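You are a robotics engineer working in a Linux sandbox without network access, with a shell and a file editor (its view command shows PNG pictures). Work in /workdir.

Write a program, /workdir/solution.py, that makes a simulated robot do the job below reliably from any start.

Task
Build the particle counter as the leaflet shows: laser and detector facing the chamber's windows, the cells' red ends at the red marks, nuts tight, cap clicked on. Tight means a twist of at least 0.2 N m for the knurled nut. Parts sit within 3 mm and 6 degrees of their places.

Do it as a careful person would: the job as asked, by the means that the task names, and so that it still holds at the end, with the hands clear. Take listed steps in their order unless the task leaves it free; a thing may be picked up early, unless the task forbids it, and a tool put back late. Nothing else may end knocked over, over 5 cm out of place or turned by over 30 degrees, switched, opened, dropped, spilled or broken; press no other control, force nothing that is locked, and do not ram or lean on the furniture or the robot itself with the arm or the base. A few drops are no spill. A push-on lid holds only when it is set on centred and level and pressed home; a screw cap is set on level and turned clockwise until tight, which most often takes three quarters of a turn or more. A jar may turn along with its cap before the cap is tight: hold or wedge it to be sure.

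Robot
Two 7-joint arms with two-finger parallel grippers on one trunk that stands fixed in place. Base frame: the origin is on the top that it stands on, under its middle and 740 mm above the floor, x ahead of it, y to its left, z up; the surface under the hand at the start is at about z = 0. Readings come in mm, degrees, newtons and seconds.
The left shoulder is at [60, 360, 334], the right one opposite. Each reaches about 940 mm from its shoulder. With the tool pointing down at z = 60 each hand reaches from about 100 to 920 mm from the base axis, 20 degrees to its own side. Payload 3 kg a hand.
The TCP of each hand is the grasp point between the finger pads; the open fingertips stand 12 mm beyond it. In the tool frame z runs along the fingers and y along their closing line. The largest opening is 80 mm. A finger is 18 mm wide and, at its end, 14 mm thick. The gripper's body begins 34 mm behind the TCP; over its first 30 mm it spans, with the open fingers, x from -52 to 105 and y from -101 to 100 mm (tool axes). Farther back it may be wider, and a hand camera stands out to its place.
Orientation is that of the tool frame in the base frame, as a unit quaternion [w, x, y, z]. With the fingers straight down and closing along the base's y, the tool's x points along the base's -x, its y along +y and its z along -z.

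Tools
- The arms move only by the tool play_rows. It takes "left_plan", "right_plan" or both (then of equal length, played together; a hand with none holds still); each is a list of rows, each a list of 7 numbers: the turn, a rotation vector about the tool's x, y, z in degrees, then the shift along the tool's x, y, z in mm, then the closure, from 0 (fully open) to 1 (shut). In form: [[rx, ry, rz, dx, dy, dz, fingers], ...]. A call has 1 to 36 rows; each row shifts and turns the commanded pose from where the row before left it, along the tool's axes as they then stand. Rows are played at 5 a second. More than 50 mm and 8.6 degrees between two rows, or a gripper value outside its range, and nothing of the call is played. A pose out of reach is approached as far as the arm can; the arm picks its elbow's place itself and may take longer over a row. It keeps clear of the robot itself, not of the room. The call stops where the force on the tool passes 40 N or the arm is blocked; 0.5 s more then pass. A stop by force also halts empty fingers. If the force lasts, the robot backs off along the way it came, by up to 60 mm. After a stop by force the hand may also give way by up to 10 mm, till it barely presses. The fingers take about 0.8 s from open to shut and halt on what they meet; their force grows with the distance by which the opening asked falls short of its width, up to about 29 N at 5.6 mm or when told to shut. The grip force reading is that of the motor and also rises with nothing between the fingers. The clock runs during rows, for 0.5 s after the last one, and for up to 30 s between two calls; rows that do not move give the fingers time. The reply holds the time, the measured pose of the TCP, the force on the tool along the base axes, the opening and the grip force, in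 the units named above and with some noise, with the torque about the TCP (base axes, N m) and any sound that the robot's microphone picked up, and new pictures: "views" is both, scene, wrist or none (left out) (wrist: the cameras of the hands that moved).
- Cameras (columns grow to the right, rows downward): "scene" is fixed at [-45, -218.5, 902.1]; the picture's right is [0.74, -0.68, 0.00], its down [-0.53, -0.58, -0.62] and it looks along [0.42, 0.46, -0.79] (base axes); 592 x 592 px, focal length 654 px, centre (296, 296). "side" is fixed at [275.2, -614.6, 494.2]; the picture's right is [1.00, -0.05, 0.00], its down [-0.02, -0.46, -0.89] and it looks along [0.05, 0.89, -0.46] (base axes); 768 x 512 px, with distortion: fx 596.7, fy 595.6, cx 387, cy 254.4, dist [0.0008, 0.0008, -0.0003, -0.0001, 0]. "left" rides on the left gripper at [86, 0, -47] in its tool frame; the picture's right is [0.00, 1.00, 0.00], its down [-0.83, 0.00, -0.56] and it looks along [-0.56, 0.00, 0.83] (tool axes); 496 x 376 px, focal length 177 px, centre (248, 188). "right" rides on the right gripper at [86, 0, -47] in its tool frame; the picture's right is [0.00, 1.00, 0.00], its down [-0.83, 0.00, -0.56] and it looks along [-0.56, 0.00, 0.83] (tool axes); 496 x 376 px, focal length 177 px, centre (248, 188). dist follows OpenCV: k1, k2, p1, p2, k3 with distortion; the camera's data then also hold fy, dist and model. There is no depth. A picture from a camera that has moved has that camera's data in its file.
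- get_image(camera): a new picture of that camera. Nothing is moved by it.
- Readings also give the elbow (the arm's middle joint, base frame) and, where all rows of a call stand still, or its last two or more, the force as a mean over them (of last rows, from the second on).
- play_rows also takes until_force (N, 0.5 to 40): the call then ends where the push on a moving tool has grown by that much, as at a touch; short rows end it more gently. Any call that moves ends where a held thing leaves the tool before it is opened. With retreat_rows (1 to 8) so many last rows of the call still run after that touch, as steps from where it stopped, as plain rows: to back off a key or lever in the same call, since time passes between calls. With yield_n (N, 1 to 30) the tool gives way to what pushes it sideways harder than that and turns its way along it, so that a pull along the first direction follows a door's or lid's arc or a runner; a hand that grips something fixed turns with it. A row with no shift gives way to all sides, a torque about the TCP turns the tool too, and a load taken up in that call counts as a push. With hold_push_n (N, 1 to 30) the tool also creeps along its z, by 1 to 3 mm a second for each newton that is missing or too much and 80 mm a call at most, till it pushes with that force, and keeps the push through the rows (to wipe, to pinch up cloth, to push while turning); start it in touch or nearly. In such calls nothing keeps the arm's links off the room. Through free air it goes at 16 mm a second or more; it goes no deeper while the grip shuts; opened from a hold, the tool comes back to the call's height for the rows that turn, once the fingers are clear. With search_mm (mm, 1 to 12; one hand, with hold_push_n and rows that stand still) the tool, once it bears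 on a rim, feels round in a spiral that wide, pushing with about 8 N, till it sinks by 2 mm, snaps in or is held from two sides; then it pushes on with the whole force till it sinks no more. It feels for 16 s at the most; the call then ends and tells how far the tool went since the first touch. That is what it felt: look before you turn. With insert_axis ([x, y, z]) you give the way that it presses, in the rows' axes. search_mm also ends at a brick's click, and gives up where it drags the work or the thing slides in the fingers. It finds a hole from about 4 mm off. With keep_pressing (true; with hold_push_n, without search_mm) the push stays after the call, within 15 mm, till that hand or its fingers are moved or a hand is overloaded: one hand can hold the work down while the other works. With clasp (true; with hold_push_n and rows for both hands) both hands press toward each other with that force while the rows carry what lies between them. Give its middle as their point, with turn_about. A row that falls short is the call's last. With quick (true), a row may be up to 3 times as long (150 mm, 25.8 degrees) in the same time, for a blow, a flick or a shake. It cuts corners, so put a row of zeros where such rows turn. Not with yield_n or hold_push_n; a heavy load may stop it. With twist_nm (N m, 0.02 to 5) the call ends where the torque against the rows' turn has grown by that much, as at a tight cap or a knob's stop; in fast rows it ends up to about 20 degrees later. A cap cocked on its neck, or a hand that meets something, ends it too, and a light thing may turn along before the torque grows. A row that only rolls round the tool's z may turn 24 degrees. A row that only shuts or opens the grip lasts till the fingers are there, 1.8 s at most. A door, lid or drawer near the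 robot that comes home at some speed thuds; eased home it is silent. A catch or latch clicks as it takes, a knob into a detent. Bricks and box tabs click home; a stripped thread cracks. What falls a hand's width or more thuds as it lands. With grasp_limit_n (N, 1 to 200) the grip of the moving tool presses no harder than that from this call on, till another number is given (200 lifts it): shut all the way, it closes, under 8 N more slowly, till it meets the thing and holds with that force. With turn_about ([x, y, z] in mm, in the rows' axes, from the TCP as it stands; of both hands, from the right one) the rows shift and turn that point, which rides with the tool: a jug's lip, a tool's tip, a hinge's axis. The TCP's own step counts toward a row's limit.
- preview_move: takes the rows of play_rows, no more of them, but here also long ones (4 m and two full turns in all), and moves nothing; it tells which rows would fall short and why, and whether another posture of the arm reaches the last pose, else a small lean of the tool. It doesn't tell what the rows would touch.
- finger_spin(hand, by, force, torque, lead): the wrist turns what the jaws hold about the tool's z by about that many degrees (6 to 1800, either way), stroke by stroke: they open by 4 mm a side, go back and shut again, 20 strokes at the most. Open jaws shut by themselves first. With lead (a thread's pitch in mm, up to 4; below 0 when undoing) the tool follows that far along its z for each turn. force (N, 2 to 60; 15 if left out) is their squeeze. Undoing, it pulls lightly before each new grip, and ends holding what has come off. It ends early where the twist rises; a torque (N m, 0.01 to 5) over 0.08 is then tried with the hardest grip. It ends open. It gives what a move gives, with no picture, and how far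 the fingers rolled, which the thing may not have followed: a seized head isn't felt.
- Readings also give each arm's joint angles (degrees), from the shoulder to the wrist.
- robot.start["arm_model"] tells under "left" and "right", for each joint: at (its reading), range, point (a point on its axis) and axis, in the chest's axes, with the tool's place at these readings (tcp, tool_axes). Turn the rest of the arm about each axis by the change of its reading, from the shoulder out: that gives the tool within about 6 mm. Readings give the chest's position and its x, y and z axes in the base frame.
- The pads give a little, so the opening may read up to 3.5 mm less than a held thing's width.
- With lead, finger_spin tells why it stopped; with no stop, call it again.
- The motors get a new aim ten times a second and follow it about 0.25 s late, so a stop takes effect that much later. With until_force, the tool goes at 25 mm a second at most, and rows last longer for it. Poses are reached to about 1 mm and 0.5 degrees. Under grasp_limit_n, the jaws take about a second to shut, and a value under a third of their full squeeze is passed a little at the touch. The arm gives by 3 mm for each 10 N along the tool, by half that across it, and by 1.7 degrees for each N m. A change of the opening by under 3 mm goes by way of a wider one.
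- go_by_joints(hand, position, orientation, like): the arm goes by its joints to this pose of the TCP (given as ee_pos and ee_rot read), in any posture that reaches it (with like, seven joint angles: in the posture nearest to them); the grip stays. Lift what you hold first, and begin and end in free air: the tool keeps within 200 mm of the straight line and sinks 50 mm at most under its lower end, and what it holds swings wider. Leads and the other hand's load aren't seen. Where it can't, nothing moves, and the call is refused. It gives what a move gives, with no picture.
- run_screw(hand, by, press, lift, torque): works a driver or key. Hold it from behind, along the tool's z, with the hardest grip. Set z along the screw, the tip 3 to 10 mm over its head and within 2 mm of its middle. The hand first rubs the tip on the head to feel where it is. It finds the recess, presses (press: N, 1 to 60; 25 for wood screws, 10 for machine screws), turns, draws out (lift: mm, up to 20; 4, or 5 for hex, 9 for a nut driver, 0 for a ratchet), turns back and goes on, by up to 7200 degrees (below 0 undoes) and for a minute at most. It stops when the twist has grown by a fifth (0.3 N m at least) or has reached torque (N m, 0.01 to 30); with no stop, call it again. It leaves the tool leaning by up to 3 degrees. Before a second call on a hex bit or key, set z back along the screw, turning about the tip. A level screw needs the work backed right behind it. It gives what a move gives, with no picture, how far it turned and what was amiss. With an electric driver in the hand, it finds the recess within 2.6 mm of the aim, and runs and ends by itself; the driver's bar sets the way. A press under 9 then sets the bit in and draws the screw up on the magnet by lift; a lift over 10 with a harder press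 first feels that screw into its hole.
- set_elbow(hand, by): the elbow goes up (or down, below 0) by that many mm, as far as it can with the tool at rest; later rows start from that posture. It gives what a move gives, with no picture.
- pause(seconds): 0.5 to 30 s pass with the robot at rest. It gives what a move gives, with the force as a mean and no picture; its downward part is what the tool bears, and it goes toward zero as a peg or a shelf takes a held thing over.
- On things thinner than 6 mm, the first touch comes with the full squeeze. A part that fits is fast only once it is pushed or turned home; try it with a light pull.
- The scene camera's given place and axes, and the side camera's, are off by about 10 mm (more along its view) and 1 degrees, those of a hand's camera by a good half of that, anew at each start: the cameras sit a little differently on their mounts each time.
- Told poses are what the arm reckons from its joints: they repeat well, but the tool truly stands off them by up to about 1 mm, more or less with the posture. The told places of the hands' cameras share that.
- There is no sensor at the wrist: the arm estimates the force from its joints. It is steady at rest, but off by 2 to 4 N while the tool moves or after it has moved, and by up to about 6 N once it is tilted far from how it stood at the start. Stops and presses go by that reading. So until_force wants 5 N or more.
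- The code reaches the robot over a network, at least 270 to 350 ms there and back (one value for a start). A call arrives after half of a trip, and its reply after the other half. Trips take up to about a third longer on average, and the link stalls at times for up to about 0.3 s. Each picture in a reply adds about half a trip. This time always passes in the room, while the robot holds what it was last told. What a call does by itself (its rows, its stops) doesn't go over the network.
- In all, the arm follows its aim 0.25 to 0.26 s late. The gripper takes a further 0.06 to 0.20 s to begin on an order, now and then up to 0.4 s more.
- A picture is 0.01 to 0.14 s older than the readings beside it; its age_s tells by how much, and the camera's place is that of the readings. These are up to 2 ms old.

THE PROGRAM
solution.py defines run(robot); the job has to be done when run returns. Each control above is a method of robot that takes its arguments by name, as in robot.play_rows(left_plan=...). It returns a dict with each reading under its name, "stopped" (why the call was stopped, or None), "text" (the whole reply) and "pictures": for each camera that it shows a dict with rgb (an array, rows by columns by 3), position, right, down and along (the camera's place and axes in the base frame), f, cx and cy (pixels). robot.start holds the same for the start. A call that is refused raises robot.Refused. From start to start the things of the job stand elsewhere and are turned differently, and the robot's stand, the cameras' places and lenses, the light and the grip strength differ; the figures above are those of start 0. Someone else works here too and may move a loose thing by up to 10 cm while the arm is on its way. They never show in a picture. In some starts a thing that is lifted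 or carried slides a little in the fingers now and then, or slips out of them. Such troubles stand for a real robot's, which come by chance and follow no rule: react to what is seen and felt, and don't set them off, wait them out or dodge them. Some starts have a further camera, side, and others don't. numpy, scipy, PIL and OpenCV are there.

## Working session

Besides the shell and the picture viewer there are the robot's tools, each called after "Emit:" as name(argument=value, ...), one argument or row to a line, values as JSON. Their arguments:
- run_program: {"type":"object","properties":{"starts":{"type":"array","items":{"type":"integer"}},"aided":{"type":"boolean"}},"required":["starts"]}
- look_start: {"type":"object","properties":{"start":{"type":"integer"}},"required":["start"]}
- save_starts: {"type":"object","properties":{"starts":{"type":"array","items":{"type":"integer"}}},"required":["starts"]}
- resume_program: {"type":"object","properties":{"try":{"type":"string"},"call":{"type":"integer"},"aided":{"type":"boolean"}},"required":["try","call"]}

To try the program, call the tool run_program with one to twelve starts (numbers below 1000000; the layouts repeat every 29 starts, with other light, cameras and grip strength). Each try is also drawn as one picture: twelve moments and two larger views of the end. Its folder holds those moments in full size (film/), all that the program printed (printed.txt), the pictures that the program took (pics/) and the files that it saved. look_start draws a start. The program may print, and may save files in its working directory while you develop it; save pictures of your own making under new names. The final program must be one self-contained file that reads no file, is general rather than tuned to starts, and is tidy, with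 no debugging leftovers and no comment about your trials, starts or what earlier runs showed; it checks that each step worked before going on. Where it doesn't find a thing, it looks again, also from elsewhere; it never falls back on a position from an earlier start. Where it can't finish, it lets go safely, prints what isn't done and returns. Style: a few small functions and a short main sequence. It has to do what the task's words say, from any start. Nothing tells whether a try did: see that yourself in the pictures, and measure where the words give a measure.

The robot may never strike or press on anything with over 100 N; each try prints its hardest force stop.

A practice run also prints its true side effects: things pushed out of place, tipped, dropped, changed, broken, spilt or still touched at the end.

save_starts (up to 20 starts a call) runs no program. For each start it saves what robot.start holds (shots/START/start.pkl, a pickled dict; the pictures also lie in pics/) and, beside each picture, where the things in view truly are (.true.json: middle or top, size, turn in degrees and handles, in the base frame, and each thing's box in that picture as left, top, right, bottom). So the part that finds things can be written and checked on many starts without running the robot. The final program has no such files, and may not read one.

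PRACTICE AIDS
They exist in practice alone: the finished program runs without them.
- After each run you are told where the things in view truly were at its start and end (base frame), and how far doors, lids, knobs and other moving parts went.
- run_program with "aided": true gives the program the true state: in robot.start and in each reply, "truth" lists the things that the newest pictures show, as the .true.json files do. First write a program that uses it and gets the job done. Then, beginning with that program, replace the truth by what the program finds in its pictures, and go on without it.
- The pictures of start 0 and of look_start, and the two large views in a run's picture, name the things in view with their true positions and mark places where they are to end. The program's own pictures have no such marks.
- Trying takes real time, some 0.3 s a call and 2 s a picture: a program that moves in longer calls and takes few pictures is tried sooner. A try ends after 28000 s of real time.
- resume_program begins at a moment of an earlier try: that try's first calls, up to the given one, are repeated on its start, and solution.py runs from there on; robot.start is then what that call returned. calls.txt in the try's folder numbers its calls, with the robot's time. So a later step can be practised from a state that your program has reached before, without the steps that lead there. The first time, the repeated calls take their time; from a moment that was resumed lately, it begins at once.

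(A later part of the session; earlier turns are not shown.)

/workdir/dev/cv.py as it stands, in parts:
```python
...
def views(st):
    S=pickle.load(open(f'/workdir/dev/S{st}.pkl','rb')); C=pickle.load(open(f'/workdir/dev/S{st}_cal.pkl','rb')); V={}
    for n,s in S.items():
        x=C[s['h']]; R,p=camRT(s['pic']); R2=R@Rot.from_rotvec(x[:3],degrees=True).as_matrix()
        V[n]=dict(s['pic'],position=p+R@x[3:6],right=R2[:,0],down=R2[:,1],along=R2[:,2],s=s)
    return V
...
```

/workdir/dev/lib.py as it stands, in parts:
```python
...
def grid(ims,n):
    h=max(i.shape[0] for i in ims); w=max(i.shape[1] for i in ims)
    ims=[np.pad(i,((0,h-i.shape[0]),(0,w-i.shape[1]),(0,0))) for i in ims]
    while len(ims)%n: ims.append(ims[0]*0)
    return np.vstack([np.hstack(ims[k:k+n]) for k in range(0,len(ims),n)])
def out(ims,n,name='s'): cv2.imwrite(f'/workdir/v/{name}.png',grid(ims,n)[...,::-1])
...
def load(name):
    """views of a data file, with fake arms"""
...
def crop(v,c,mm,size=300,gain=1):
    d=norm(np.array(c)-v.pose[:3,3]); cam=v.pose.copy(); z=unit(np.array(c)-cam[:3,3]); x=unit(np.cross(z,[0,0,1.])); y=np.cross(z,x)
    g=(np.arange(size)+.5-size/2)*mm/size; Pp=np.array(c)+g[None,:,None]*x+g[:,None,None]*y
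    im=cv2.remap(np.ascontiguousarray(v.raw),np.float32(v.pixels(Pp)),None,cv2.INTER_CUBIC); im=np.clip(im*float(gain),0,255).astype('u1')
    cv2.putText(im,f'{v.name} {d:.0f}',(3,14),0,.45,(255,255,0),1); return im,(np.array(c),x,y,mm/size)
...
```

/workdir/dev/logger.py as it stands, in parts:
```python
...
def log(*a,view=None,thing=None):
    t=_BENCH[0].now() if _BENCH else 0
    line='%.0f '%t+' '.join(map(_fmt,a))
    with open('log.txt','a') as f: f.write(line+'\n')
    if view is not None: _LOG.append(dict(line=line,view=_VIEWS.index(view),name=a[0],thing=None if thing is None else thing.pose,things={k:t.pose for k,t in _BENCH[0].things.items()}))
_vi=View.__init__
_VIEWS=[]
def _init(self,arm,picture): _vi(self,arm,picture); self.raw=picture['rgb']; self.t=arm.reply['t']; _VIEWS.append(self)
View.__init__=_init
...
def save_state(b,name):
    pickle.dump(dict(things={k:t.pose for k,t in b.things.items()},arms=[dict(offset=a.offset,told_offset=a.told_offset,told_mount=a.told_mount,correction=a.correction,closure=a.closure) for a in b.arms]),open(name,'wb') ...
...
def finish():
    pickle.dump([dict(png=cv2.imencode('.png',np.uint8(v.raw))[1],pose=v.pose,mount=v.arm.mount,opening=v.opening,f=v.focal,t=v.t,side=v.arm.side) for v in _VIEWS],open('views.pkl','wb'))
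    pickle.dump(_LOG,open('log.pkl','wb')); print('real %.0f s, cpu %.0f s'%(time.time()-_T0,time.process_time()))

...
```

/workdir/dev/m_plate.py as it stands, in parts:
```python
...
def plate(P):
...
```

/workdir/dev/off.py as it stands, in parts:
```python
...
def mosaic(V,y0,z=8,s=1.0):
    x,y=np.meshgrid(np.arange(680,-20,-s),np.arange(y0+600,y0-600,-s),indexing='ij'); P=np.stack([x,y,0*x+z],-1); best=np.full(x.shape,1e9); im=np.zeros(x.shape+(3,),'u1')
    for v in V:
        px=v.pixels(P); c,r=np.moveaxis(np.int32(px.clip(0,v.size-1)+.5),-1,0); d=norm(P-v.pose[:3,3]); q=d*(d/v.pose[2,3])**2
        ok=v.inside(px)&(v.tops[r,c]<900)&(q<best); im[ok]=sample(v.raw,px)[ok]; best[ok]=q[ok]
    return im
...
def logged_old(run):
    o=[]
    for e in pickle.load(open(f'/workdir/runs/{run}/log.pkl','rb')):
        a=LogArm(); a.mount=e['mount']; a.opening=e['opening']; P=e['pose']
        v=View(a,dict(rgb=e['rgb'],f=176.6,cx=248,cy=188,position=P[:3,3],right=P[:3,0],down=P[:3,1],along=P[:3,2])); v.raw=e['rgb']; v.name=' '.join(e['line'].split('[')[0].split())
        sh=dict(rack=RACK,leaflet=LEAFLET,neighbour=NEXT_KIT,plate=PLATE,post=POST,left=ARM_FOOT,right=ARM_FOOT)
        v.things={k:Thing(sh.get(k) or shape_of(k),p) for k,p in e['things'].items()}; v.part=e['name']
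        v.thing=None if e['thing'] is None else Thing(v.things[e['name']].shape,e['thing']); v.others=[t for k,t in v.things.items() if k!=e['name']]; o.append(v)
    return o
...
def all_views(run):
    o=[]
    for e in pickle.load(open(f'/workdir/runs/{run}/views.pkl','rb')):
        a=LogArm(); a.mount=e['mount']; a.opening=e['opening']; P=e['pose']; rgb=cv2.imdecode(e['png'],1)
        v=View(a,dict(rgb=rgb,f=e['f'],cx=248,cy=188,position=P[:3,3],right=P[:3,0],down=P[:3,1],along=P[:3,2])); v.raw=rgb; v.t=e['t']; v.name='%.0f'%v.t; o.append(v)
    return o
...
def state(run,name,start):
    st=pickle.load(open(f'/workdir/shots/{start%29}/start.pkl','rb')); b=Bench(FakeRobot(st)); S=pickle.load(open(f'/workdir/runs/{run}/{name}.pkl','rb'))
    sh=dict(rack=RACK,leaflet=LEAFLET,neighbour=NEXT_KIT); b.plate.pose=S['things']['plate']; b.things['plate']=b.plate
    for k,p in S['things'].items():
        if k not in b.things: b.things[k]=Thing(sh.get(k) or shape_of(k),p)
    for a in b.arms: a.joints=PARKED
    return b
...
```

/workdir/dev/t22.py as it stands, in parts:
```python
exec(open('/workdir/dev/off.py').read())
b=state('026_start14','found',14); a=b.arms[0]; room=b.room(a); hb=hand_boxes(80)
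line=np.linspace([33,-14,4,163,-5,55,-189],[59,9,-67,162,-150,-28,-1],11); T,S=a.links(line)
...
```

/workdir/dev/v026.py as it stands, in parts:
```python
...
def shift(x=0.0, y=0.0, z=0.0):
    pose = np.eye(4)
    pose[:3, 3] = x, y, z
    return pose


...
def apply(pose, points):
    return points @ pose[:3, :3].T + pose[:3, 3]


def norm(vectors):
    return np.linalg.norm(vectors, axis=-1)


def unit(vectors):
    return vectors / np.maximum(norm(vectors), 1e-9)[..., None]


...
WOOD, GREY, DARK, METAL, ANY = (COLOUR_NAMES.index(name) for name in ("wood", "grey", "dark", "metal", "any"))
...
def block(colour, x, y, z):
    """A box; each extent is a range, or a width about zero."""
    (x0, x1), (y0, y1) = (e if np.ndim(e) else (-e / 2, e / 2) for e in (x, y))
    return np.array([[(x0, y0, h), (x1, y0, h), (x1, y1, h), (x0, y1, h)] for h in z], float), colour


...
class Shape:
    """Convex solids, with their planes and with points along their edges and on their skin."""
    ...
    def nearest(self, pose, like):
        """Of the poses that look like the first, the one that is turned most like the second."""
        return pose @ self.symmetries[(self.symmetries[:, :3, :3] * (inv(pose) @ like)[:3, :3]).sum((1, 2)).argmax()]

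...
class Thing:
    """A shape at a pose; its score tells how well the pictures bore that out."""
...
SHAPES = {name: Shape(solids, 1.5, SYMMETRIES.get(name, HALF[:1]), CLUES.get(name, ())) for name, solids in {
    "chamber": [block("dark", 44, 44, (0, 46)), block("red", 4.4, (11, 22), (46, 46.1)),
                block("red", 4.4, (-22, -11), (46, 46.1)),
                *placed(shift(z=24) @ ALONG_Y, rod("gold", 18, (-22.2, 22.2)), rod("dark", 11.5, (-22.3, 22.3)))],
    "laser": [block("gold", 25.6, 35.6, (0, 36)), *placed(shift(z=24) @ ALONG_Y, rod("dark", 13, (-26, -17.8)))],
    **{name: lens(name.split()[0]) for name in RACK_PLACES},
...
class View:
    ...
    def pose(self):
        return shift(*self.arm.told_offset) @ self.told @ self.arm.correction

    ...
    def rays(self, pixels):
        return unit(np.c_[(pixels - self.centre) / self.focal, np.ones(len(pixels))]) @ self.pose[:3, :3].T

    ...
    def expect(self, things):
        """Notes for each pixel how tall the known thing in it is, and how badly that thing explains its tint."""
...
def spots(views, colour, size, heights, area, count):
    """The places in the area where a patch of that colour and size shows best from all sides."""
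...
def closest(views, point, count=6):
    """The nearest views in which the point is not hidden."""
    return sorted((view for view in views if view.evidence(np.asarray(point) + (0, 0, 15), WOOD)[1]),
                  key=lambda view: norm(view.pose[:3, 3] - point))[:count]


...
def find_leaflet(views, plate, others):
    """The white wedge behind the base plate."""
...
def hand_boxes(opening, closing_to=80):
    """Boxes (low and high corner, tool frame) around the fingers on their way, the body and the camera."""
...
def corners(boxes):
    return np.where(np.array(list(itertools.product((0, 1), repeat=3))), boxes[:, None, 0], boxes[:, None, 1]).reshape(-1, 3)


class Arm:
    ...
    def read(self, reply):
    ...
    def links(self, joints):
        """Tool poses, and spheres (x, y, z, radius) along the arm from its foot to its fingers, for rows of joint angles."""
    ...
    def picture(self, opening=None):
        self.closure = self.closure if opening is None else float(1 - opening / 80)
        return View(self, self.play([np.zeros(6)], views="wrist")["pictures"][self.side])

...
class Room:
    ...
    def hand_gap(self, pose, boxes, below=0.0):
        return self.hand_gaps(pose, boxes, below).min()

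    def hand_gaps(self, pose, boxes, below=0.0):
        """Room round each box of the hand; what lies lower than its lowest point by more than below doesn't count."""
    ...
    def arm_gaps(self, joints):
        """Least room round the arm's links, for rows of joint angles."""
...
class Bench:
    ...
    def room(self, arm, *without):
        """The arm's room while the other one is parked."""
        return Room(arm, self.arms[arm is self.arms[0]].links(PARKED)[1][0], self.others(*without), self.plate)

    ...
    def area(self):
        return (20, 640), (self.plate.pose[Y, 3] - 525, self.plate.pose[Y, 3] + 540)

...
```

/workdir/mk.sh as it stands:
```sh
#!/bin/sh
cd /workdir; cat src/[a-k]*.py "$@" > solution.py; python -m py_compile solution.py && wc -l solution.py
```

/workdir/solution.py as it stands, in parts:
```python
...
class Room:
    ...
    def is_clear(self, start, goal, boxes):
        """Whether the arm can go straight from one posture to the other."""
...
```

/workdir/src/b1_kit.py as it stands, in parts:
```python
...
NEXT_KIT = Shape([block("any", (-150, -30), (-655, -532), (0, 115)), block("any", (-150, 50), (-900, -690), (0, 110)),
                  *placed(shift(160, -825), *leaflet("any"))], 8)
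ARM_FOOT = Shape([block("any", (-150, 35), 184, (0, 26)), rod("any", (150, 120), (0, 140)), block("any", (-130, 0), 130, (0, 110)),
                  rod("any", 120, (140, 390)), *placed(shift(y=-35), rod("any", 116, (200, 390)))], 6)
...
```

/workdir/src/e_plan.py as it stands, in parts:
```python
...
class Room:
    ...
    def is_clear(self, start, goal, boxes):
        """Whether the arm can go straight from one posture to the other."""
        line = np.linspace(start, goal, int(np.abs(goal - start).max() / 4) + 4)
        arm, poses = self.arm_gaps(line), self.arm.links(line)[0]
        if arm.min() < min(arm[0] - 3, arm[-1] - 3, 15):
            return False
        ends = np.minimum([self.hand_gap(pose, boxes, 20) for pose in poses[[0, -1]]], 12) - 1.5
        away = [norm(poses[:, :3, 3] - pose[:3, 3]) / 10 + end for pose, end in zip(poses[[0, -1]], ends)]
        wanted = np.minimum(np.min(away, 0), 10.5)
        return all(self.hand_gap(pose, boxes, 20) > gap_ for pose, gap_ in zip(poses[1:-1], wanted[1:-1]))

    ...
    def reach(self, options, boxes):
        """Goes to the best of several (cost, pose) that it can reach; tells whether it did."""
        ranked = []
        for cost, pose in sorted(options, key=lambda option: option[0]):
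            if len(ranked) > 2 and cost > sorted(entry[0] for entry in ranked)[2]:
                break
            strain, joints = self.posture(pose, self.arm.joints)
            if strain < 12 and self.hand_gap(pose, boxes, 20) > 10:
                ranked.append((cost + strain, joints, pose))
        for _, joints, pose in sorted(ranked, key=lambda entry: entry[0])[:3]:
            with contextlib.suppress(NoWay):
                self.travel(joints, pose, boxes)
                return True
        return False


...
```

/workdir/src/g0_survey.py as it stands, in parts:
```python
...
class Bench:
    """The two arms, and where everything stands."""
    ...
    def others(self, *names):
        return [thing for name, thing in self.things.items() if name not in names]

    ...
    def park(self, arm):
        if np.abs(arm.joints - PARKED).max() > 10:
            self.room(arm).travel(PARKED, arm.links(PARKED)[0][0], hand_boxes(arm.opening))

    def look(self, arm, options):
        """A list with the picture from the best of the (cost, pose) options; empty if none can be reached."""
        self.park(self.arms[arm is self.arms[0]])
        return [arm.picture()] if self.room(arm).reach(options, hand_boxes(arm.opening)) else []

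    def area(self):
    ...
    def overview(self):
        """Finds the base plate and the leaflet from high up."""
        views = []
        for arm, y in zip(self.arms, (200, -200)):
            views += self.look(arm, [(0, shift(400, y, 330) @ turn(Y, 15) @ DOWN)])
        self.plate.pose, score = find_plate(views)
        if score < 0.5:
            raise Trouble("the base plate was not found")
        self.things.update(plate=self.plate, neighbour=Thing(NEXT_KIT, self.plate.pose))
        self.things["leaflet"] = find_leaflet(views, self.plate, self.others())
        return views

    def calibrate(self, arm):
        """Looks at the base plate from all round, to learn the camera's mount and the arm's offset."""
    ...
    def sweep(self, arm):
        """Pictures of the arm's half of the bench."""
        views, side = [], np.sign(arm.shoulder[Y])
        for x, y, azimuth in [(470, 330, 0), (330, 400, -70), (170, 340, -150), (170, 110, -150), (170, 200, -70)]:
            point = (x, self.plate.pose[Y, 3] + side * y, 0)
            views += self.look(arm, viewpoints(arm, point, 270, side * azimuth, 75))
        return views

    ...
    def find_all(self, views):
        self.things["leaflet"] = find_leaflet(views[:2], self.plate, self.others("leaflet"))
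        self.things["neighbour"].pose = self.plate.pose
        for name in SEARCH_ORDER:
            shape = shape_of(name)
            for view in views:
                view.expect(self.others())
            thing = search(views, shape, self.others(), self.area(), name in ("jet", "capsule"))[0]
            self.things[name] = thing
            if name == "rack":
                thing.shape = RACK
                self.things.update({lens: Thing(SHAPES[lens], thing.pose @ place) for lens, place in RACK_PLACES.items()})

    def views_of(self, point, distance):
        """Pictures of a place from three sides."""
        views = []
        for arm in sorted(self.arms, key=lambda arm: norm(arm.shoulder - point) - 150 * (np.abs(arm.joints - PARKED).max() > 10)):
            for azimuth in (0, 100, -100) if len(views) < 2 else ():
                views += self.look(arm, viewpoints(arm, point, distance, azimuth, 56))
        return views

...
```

View /workdir/v/s.png

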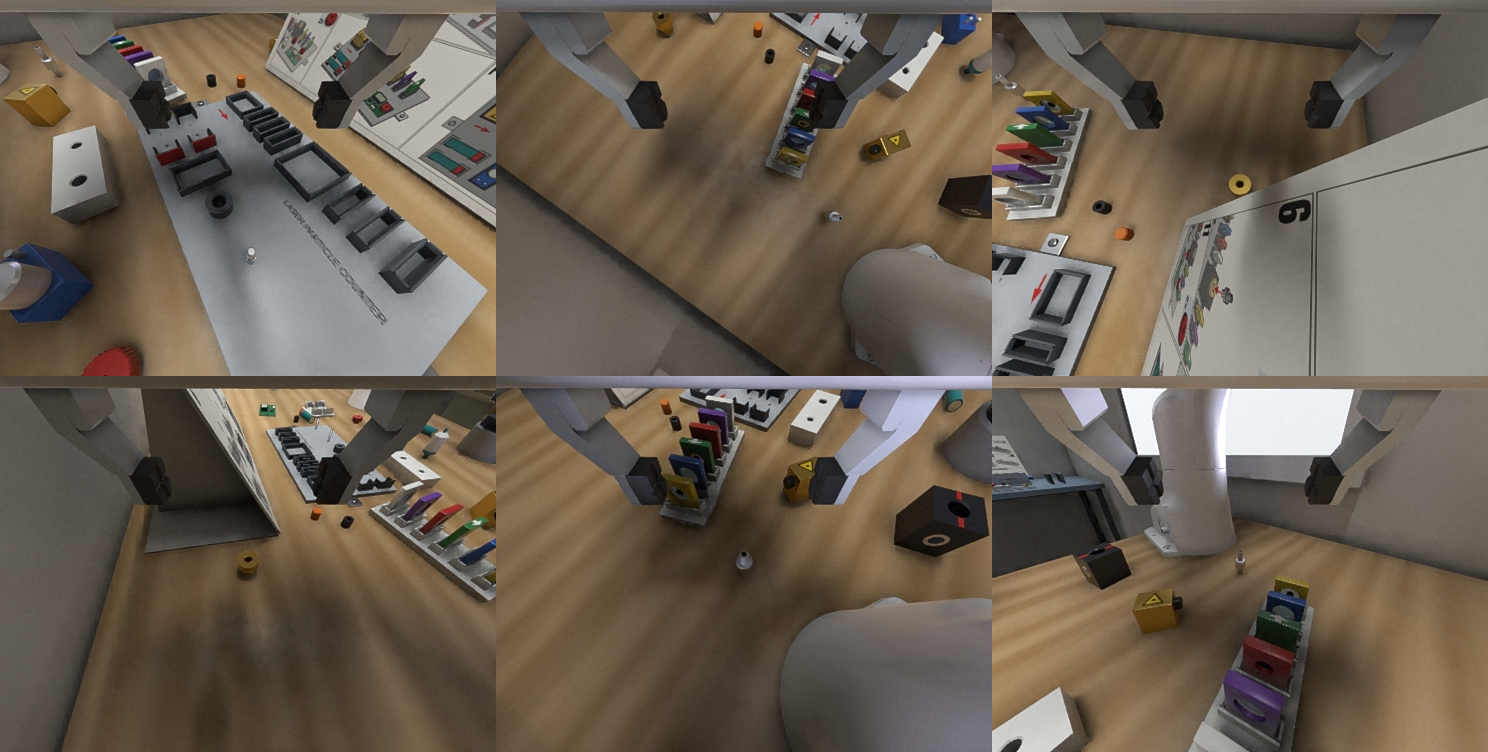

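```bash
cd /workdir && rm -f v/s.png; python - <<'E'
exec(open('/workdir/dev/off.py').read())
ims=[cv2.imread(f'/workdir/shots/{n}/pics/000_side.png')[...,::-1] for n in (14,2,6,12) if os.path.exists(f'/workdir/shots/{n}/pics/000_side.png')]
out(ims,2)
E
```

```text
(no output)
```

View /workdir/v/s.png

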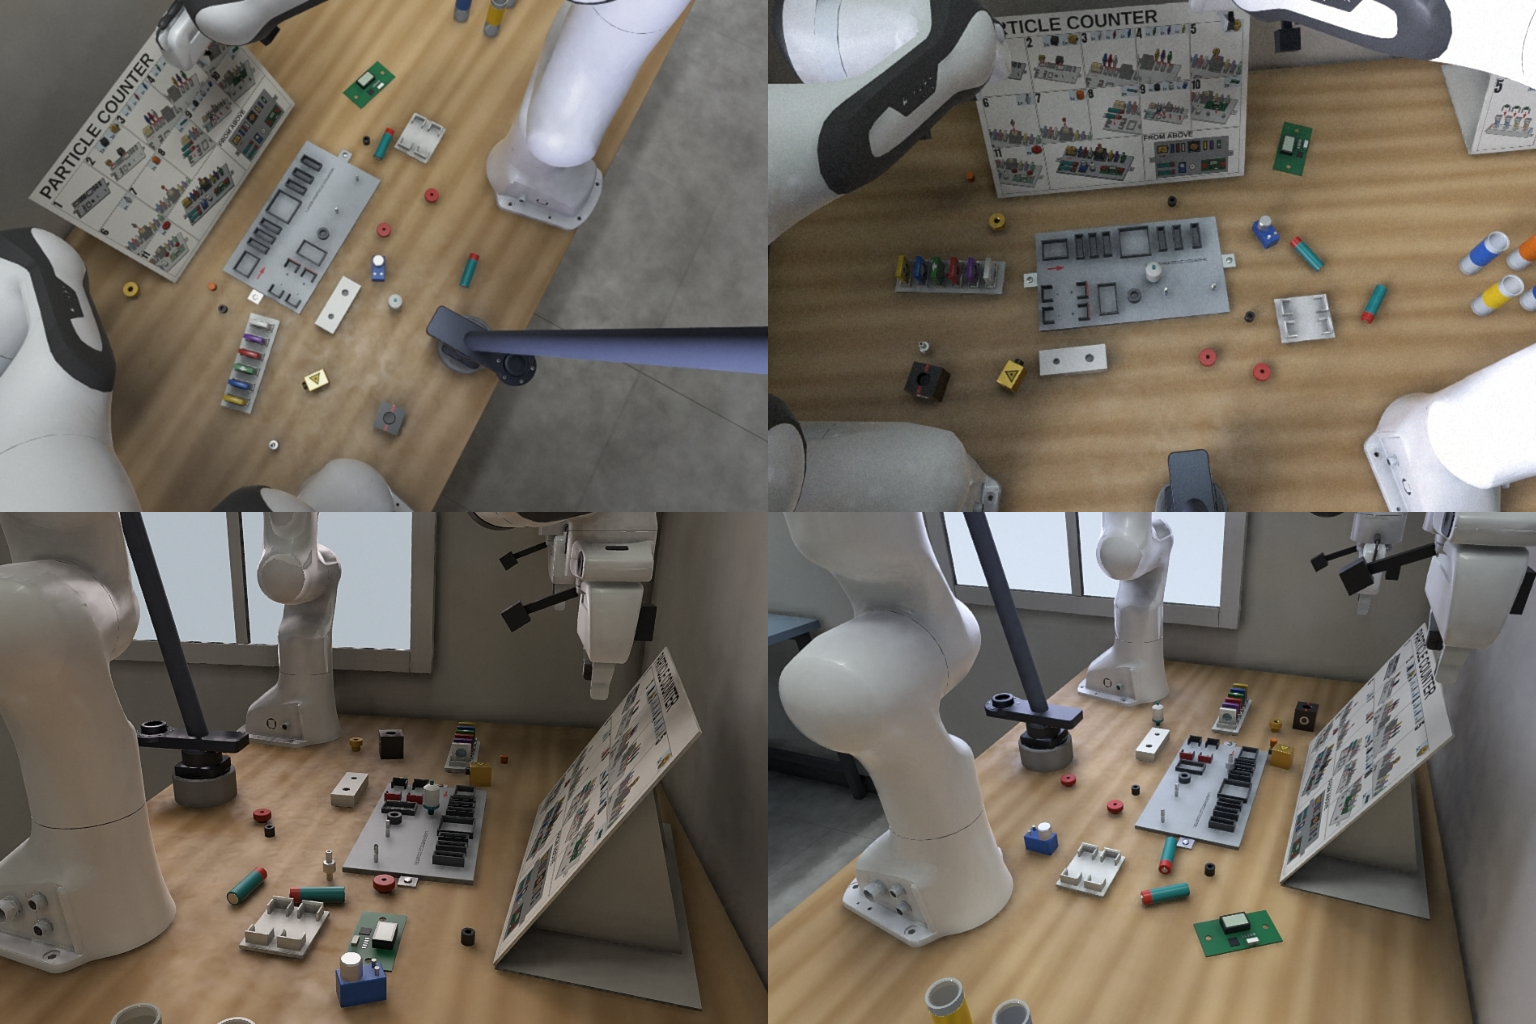

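```bash
cd /workdir && rm -f v/s.png; python - <<'E'
exec(open('/workdir/dev/off.py').read())
def z(im,x,y,f=6,w=80):
    c=cv2.resize(np.clip(im[y:y+w,x:x+w]*1.5,0,255).astype('u1'),None,fx=f,fy=f,interpolation=cv2.INTER_CUBIC); cv2.putText(c,f'{x},{y}',(3,14),0,.5,(255,255,0),1); return c
a=cv2.imread('/workdir/shots/6/pics/000_side.png')[...,::-1]; b=cv2.imread('/workdir/shots/12/pics/000_side.png')[...,::-1]
V=all_views('026_start14'); c=np.ascontiguousarray(V[-1].raw[::-1,::-1])
out([z(a,380,110),z(b,420,60),z(c,290,55)],3)
for n in (6,12): print(open(f'/workdir/shots/{n}/pics/000_side.json').read())
E
```

```text
{"position": [488.7, -909.1, 418.3], "right": [0.98, 0.1992, 0.0], "down": [0.0706, -0.3475, -0.935], "along": [-0.1862, 0.9163, -0.3546], "f": 649.3, "cx": 387.0, "cy": 254.4, "fy": 648.1, "dist": [0.0008, 0.0008, -0.0003, -0.0001, 0], "model": "radial", "age_s": 0.043}
{"position": [482.0, -773.4, 535.8], "right": [0.9442, 0.3295, 0.0], "down": [0.1752, -0.5022, -0.8468], "along": [-0.279, 0.7995, -0.5319], "f": 533.9, "cx": 387.0, "cy": 254.4, "fy": 532.9, "dist": [0.0008, 0.0008, -0.0003, -0.0001, 0], "model": "radial", "age_s": 0.1}
```

View /workdir/v/s.png

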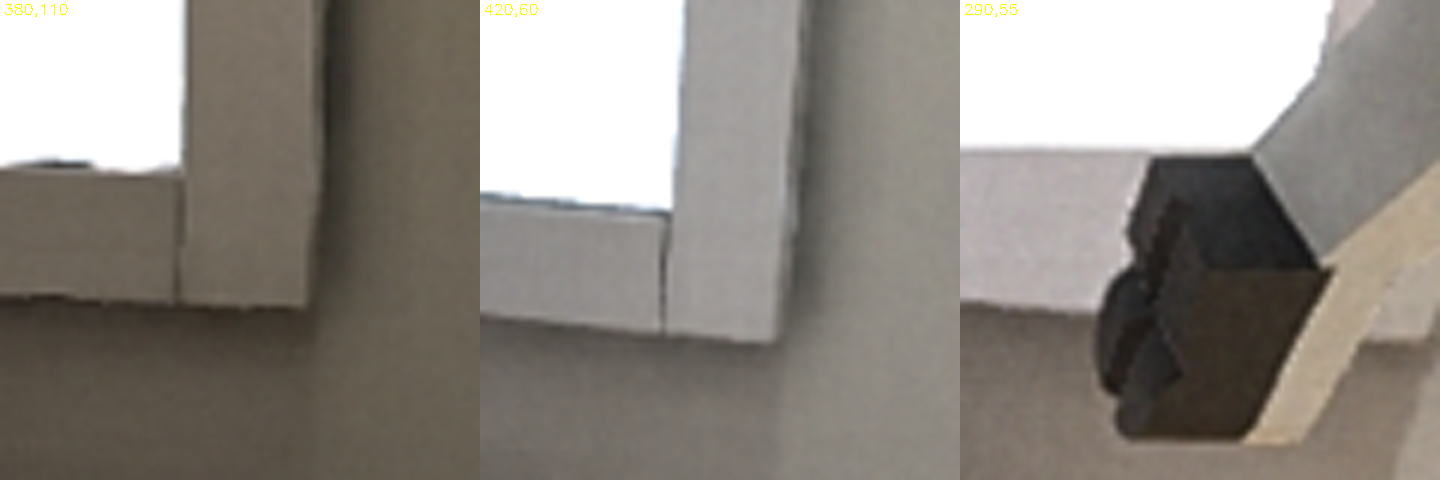

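```bash
cd /workdir && python - <<'E'
exec(open('/workdir/dev/off.py').read())
R=[]
for n,px in ((6,(431.3,161.2)),(12,(469.7,117.2))):
    j=json.load(open(f'/workdir/shots/{n}/pics/000_side.json')); P=pickle.load(open(f'/workdir/runs/026_start{n}/found.pkl','rb'))['things']['plate'][:3,3]
    d=unit(np.array(j['along'])+np.array(j['right'])*(px[0]-j['cx'])/j['f']+np.array(j['down'])*(px[1]-j['cy'])/j['f']); R.append((np.array(j['position'])-P,d)); print(P)
v=all_views('026_start14')[-1]; R.append((v.pose[:3,3]-(371,-50,0),v.rays(np.array([[496-368.3-.5,376-111.7-.5]]))[0]))
for y in (480,500,520,540,560,585): print(y,[(o+d*(y-o[1])/d[1])[[0,2]].round().tolist() for o,d in R])
E
```

```text
[371.89 -49.31   0.  ]
[321.1    0.13   0.  ]
480 [[-60.0, 117.0], [-67.0, 134.0], [-60.0, 124.0]]
500 [[-63.0, 112.0], [-70.0, 127.0], [-62.0, 121.0]]
520 [[-66.0, 108.0], [-74.0, 121.0], [-65.0, 118.0]]
540 [[-68.0, 103.0], [-77.0, 114.0], [-68.0, 116.0]]
560 [[-71.0, 99.0], [-81.0, 108.0], [-70.0, 113.0]]
585 [[-74.0, 93.0], [-86.0, 100.0], [-74.0, 110.0]]
```

```bash
cd /workdir && rm -f v/s.png; python - <<'E'
exec(open('/workdir/dev/off.py').read())
V=all_views('026_start16')[:26]; b=state('026_start16','found',16)
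for v in V: v.expect([b.things[k] for k in ('post','left','right','plate','neighbour','leaflet')])
print(b.plate.pose[:3,3],b.things['leaflet'].pose[:3,3])
im=mosaic(V,b.plate.pose[1,3],8,1.0)
c=np.array([451.5,204.6,23]); W=closest(V,c); print([v.name for v in W])
ims=[crop(v,c,130,200,1.3)[0] for v in nearest(V,c,6)]
cv2.imwrite('v/s.png',grid([im,np.hstack(ims)],1)[...,::-1])
print(spots(V,DARK,SHAPES['chamber'].clues[0][2],{24,32},b.area(),8))
E
```

```text
[370.89 -49.84   0.  ] [508.78 -84.8    0.  ]
['89', '99', '18', '69', '102', '26']
[(np.float64(302.0), np.float64(157.16369040127972)), (np.float64(233.0), np.float64(25.163690401279723)), (np.float64(338.0), np.float64(274.1636904012797)), (np.float64(248.0), np.float64(-337.8363095987203)), (np.float64(458.0), np.float64(190.16369040127972)), (np.float64(284.0), np.float64(-337.8363095987203)), (np.float64(488.0), np.float64(187.16369040127972)), (np.float64(479.0), np.float64(160.16369040127972))]
```

View /workdir/v/s.png

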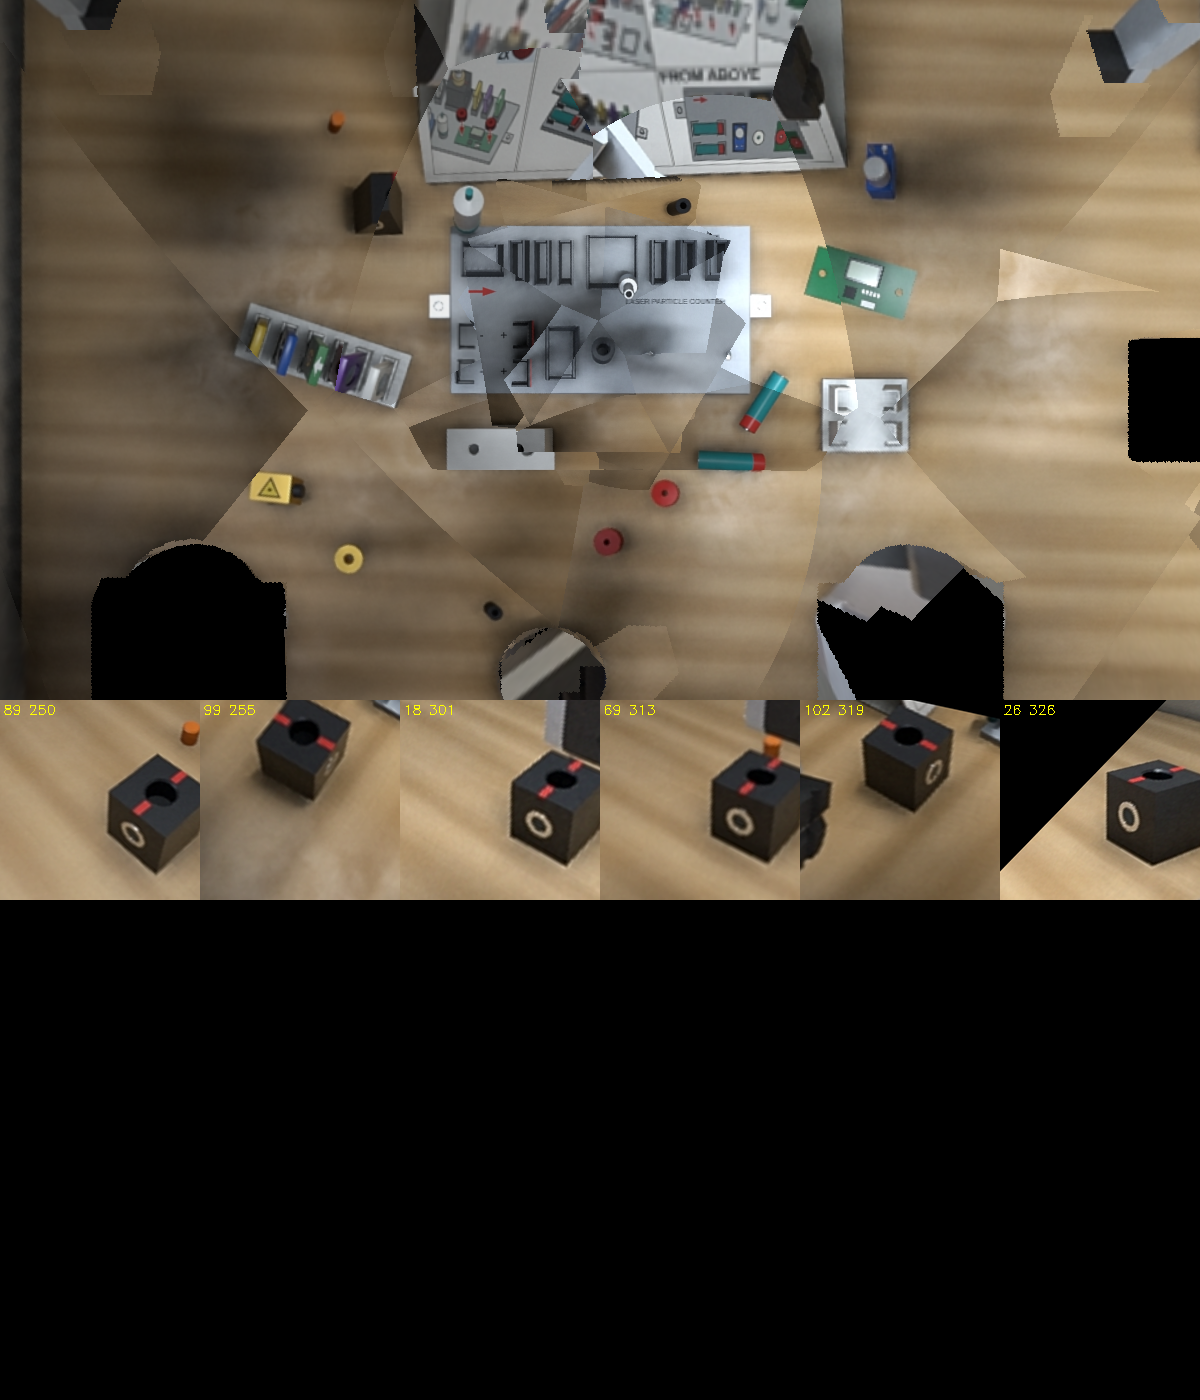

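```bash
cd /workdir && python - <<'E'
exec(open('/workdir/dev/off.py').read())
b=state('026_start18','survey',18); a=b.arms[0]; room=b.room(a); bx=hand_boxes(80)
def prof(q0,q1,n=12):
    L=np.linspace(q0,q1,n); T=a.links(L)[0]
    print([(int(t[2,3]),round(float(room.hand_gap(t,bx,20)))) for t in T], room.arm_gaps(L).round())
prof([26.0,-22.1,-42.4,169.0,-37.3,75.8,-5.8],[58.5,61.8,-74.0,149.9,-145.6,-28.7,75.0],20)
prof([40.2,18.5,-56.1,159.4,-91.1,25.3,33.7],[49.4,40.1,-65.0,154.6,-118.4,-1.7,54.4])
T=a.links(np.array([42.3,21.3,-58.3,158.9,-94.7,21.1,35.2]))[0][0]; print(room.hand_gaps(T,bx,20), apply(T,corners(bx))[:,2].min())
print(a.limits)
E
grep -c . runs/026_start6/swings.txt; grep -c refused runs/026_start6/swings.txt; cat runs/026_start6/printed.txt | tail -3
```

```text
[(149, 18), (137, 18), (126, 18), (116, 14), (106, 11), (97, 11), (87, 12), (78, 7), (69, 1), (60, -4), (51, -7), (44, -8), (38, -9), (35, -8), (34, -1), (38, -4), (46, -2), (58, 7), (76, 4), (99, 3)] [37. 38. 40. 42. 45. 48. 50. 50. 50. 50. 50. 50. 50. 50. 50. 50. 48. 46. 45. 44.]
[(57, -5), (52, -7), (49, -7), (45, -8), (42, -9), (39, -10), (36, -10), (34, -10), (33, -9), (32, -10), (32, -5), (32, -1)] [50. 50. 50. 50. 50. 50. 50. 50. 50. 50. 50. 50.]
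[20.   20.   20.   -6.   -6.74 -3.37 -4.29  3.51 18.   18.   18.   18.  ] 13.208976694889898
[[-164.  164.]
 [ -99.   99.]
 [-164.  164.]
 [   6.  174.]
 [-164.  164.]
 [ -33.  179.]
 [-209.  119.]]
115
12
real 3200 s, cpu 311 s
```

```bash
cd /workdir && sed -n '34,39p' runs/026_start18/swings.txt; diff runs/026_start18/solution.py solution.py | head; python - <<'E'
exec(open('/workdir/dev/off.py').read())
b=state('026_start18','survey',18); a=b.arms[0]; room=b.room(a); bx=hand_boxes(80)
def prof(q0,q1,n=12):
    L=np.linspace(q0,q1,n); T=a.links(L)[0]
    print([(int(t[2,3]),round(float(room.hand_gap(t,bx,20)))) for t in T], room.is_clear(np.array(q0),np.array(q1),bx))
prof([28.2,-23.1,-45.1,169.1,-38.6,76.4,-5.0],[58.5,61.8,-74.0,149.9,-145.6,-28.7,75.0],20)
print(a.links(np.array([58.5,61.8,-74.0,149.9,-145.6,-28.7,75.0]))[0][0].round(2))
E
```

```text
left 10.8 -50.6 42.0 167.6 19.5 86.5 -30.2 17.1 1.3 -25.2 155.4 -2.0 35.2 -7.0 11.9 1.4 -20.2 155.0 -1.8 35.6 -7.3 ok
left 12.0 1.3 -20.1 155.1 -1.9 35.5 -7.2 -9.3 -2.5 2.7 164.2 -0.2 18.3 93.0 -7.1 -2.4 0.4 164.1 -0.1 18.2 92.7 ok
left -7.1 -2.4 0.4 164.1 -0.1 18.2 92.6 -2.3 -1.8 -8.4 163.2 -0.3 18.6 -111.0 -1.2 -1.6 -9.5 162.9 -0.2 19.0 -111.1 ok
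left -1.2 -1.6 -9.5 162.9 -0.2 19.0 -111.0 54.0 -12.9 -73.5 168.8 -42.5 64.3 -1.0 57.7 -16.2 -77.7 168.0 -44.5 67.0 1.0 ok
left 19.5 -5.8 -35.2 169.5 -33.7 59.4 -8.0 28.2 -23.1 -45.1 169.1 -38.6 76.4 -5.0 26.0 -22.1 -42.4 169.0 -37.3 75.8 -5.8 ok
left 26.0 -22.1 -42.4 169.0 -37.3 75.8 -5.8 58.5 61.8 -74.0 149.9 -145.6 -28.7 75.0 26.0 -22.1 -42.4 169.0 -37.3 75.8 -5.8 refused it_found_no_way_there;_nothing_moved
[(149, 18), (137, 18), (127, 18), (117, 13), (108, 10), (99, 9), (90, 11), (81, 8), (72, 4), (63, -2), (55, -6), (48, -7), (42, -8), (38, -6), (37, 0), (40, -2), (47, -1), (59, 7), (77, 4), (99, 3)] False
[[ -0.35   0.87  -0.35 240.32]
 [  0.61   0.5    0.61 547.21]
 [  0.71   0.    -0.71  99.37]
 [  0.     0.     0.     1.  ]]
```

```bash
cd /workdir && python - <<'E'
import re
def sub(f,a,b):
    s=open(f).read(); assert s.count(a)==1,(f,a,s.count(a)); open(f,'w').write(s.replace(a,b))
sub('src/b1_kit.py','''ARM_FOOT =''','''WINDOW = Shape([block("any", (-700, -45), (520, 585), (95, 900))], 10)
ARM_FOOT =''')
sub('src/g0_survey.py','''neighbour=Thing(NEXT_KIT, self.plate.pose))''','''neighbour=Thing(NEXT_KIT, self.plate.pose), window=Thing(WINDOW, self.plate.pose))''')
sub('src/g0_survey.py','''        self.things["neighbour"].pose = self.plate.pose
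''','''        self.things["neighbour"].pose = self.things["window"].pose = self.plate.pose
''')
sub('src/e_plan.py','''        if arm.min() < min(arm[0] - 3, arm[-1] - 3, 15):
            return False
        ends = np.minimum([self.hand_gap(pose, boxes, 20) for pose in poses[[0, -1]]], 12) - 1.5
        away = [norm(poses[:, :3, 3] - pose[:3, 3]) / 10 + end for pose, end in zip(poses[[0, -1]], ends)]
        wanted = np.minimum(np.min(away, 0), 10.5)
''','''        lowest = (poses[:, Z, :3] @ corners(boxes).T).min(1) + poses[:, Z, 3]
        if arm.min() < min(arm[0] - 3, arm[-1] - 3, 15) or lowest.min() < min(lowest[0], lowest[-1], 75) - 8:
            return False
        ends = np.minimum([self.hand_gap(pose, boxes, 20) for pose in poses[[0, -1]]], 12) - 1.5
        away = [norm(poses[:, :3, 3] - pose[:3, 3]) / 10 + end for pose, end in zip(poses[[0, -1]], ends)]
        wanted = np.minimum(np.min(away, 0), 15)
''')
sub('src/e_plan.py','''strain < 12 and self.hand_gap''','''strain < 7 and self.hand_gap''')
sub('src/g0_survey.py','''        self.park(self.arms[arm is self.arms[0]])
        return [arm.picture()] if self.room(arm).reach(options, hand_boxes(arm.opening)) else []
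''','''        with contextlib.suppress(Trouble):
            self.park(self.arms[arm is self.arms[0]])
            if self.room(arm).reach(options, hand_boxes(arm.opening)):
                return [arm.picture()]
        return []
''')
# lighter logger
sub('dev/logger.py','''view=_VIEWS.index(view)''','''view=view.number''')
sub('dev/logger.py','''def _init(self,arm,picture): _vi(self,arm,picture); self.raw=picture['rgb']; self.t=arm.reply['t']; _VIEWS.append(self)''',
'''_TRUTH=[]
def _init(self,arm,picture):
    _vi(self,arm,picture); self.number=len(_VIEWS); _TRUTH.append(arm.reply.get('truth'))
    _VIEWS.append(dict(png=cv2.imencode('.png',np.uint8(picture['rgb']))[1],told=self.told,arm=arm,opening=self.opening,f=self.focal,t=arm.reply['t'],side=arm.side))''')
sub('dev/logger.py','''    pickle.dump([dict(png=cv2.imencode('.png',np.uint8(v.raw))[1],pose=v.pose,mount=v.arm.mount,opening=v.opening,f=v.focal,t=v.t,side=v.arm.side) for v in _VIEWS],open('views.pkl','wb'))''',
'''    pickle.dump([dict(v,arm=None,pose=shift(*v['arm'].told_offset)@v['told']@v['arm'].correction,mount=v['arm'].mount) for v in _VIEWS],open('views.pkl','wb'))''')
sub('dev/logger.py','''neighbour=NEXT_KIT); b.plate''','''neighbour=NEXT_KIT,window=WINDOW); b.plate''')
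s=open('dev/off.py').read().replace('neighbour=NEXT_KIT','neighbour=NEXT_KIT,window=WINDOW'); open('dev/off.py','w').write(s)
E
cat > dev/main_data.py <<'E'
def run(robot):
    try:
        b=Bench(robot); views=b.overview()
        for arm in b.arms[::-1]: views+=b.calibrate(arm)+b.sweep(arm)
        b.things["leaflet"]=find_leaflet(views[:2],b.plate,b.others("leaflet")); b.things["neighbour"].pose=b.things["window"].pose=b.plate.pose
        n=len(views); del views; save_state(b,'found.pkl'); tr={}
        for T in [robot.start['truth']]+_TRUTH:
            for t in T or []: tr[t['name'],tuple(t['centre'])]=t
        close={}
        for k,(name,c) in enumerate(tr):
            if name.startswith('im '): continue
            b.things['x%d'%k]=Thing(SHAPES['chamber'],shift(c[0],c[1],max(c[2]-15,0)))
        for (name,c),t in tr.items():
            if name in('sample jet','scattering chamber') or name=='exhaust capsule' and (c[2]>30 or t['tilt']):
                close[name]=[v.number for v in b.views_of(np.array(c,float),170)]
        pickle.dump(dict(n=n,truth=list(tr.values()),close=close,each=_TRUTH),open('data.pkl','wb')); print(n,close)
    except Exception: traceback.print_exc(-3)
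    finally: finish()
E
./mk.sh dev/logger.py dev/main_data.py
```

```text
1772 solution.py
```

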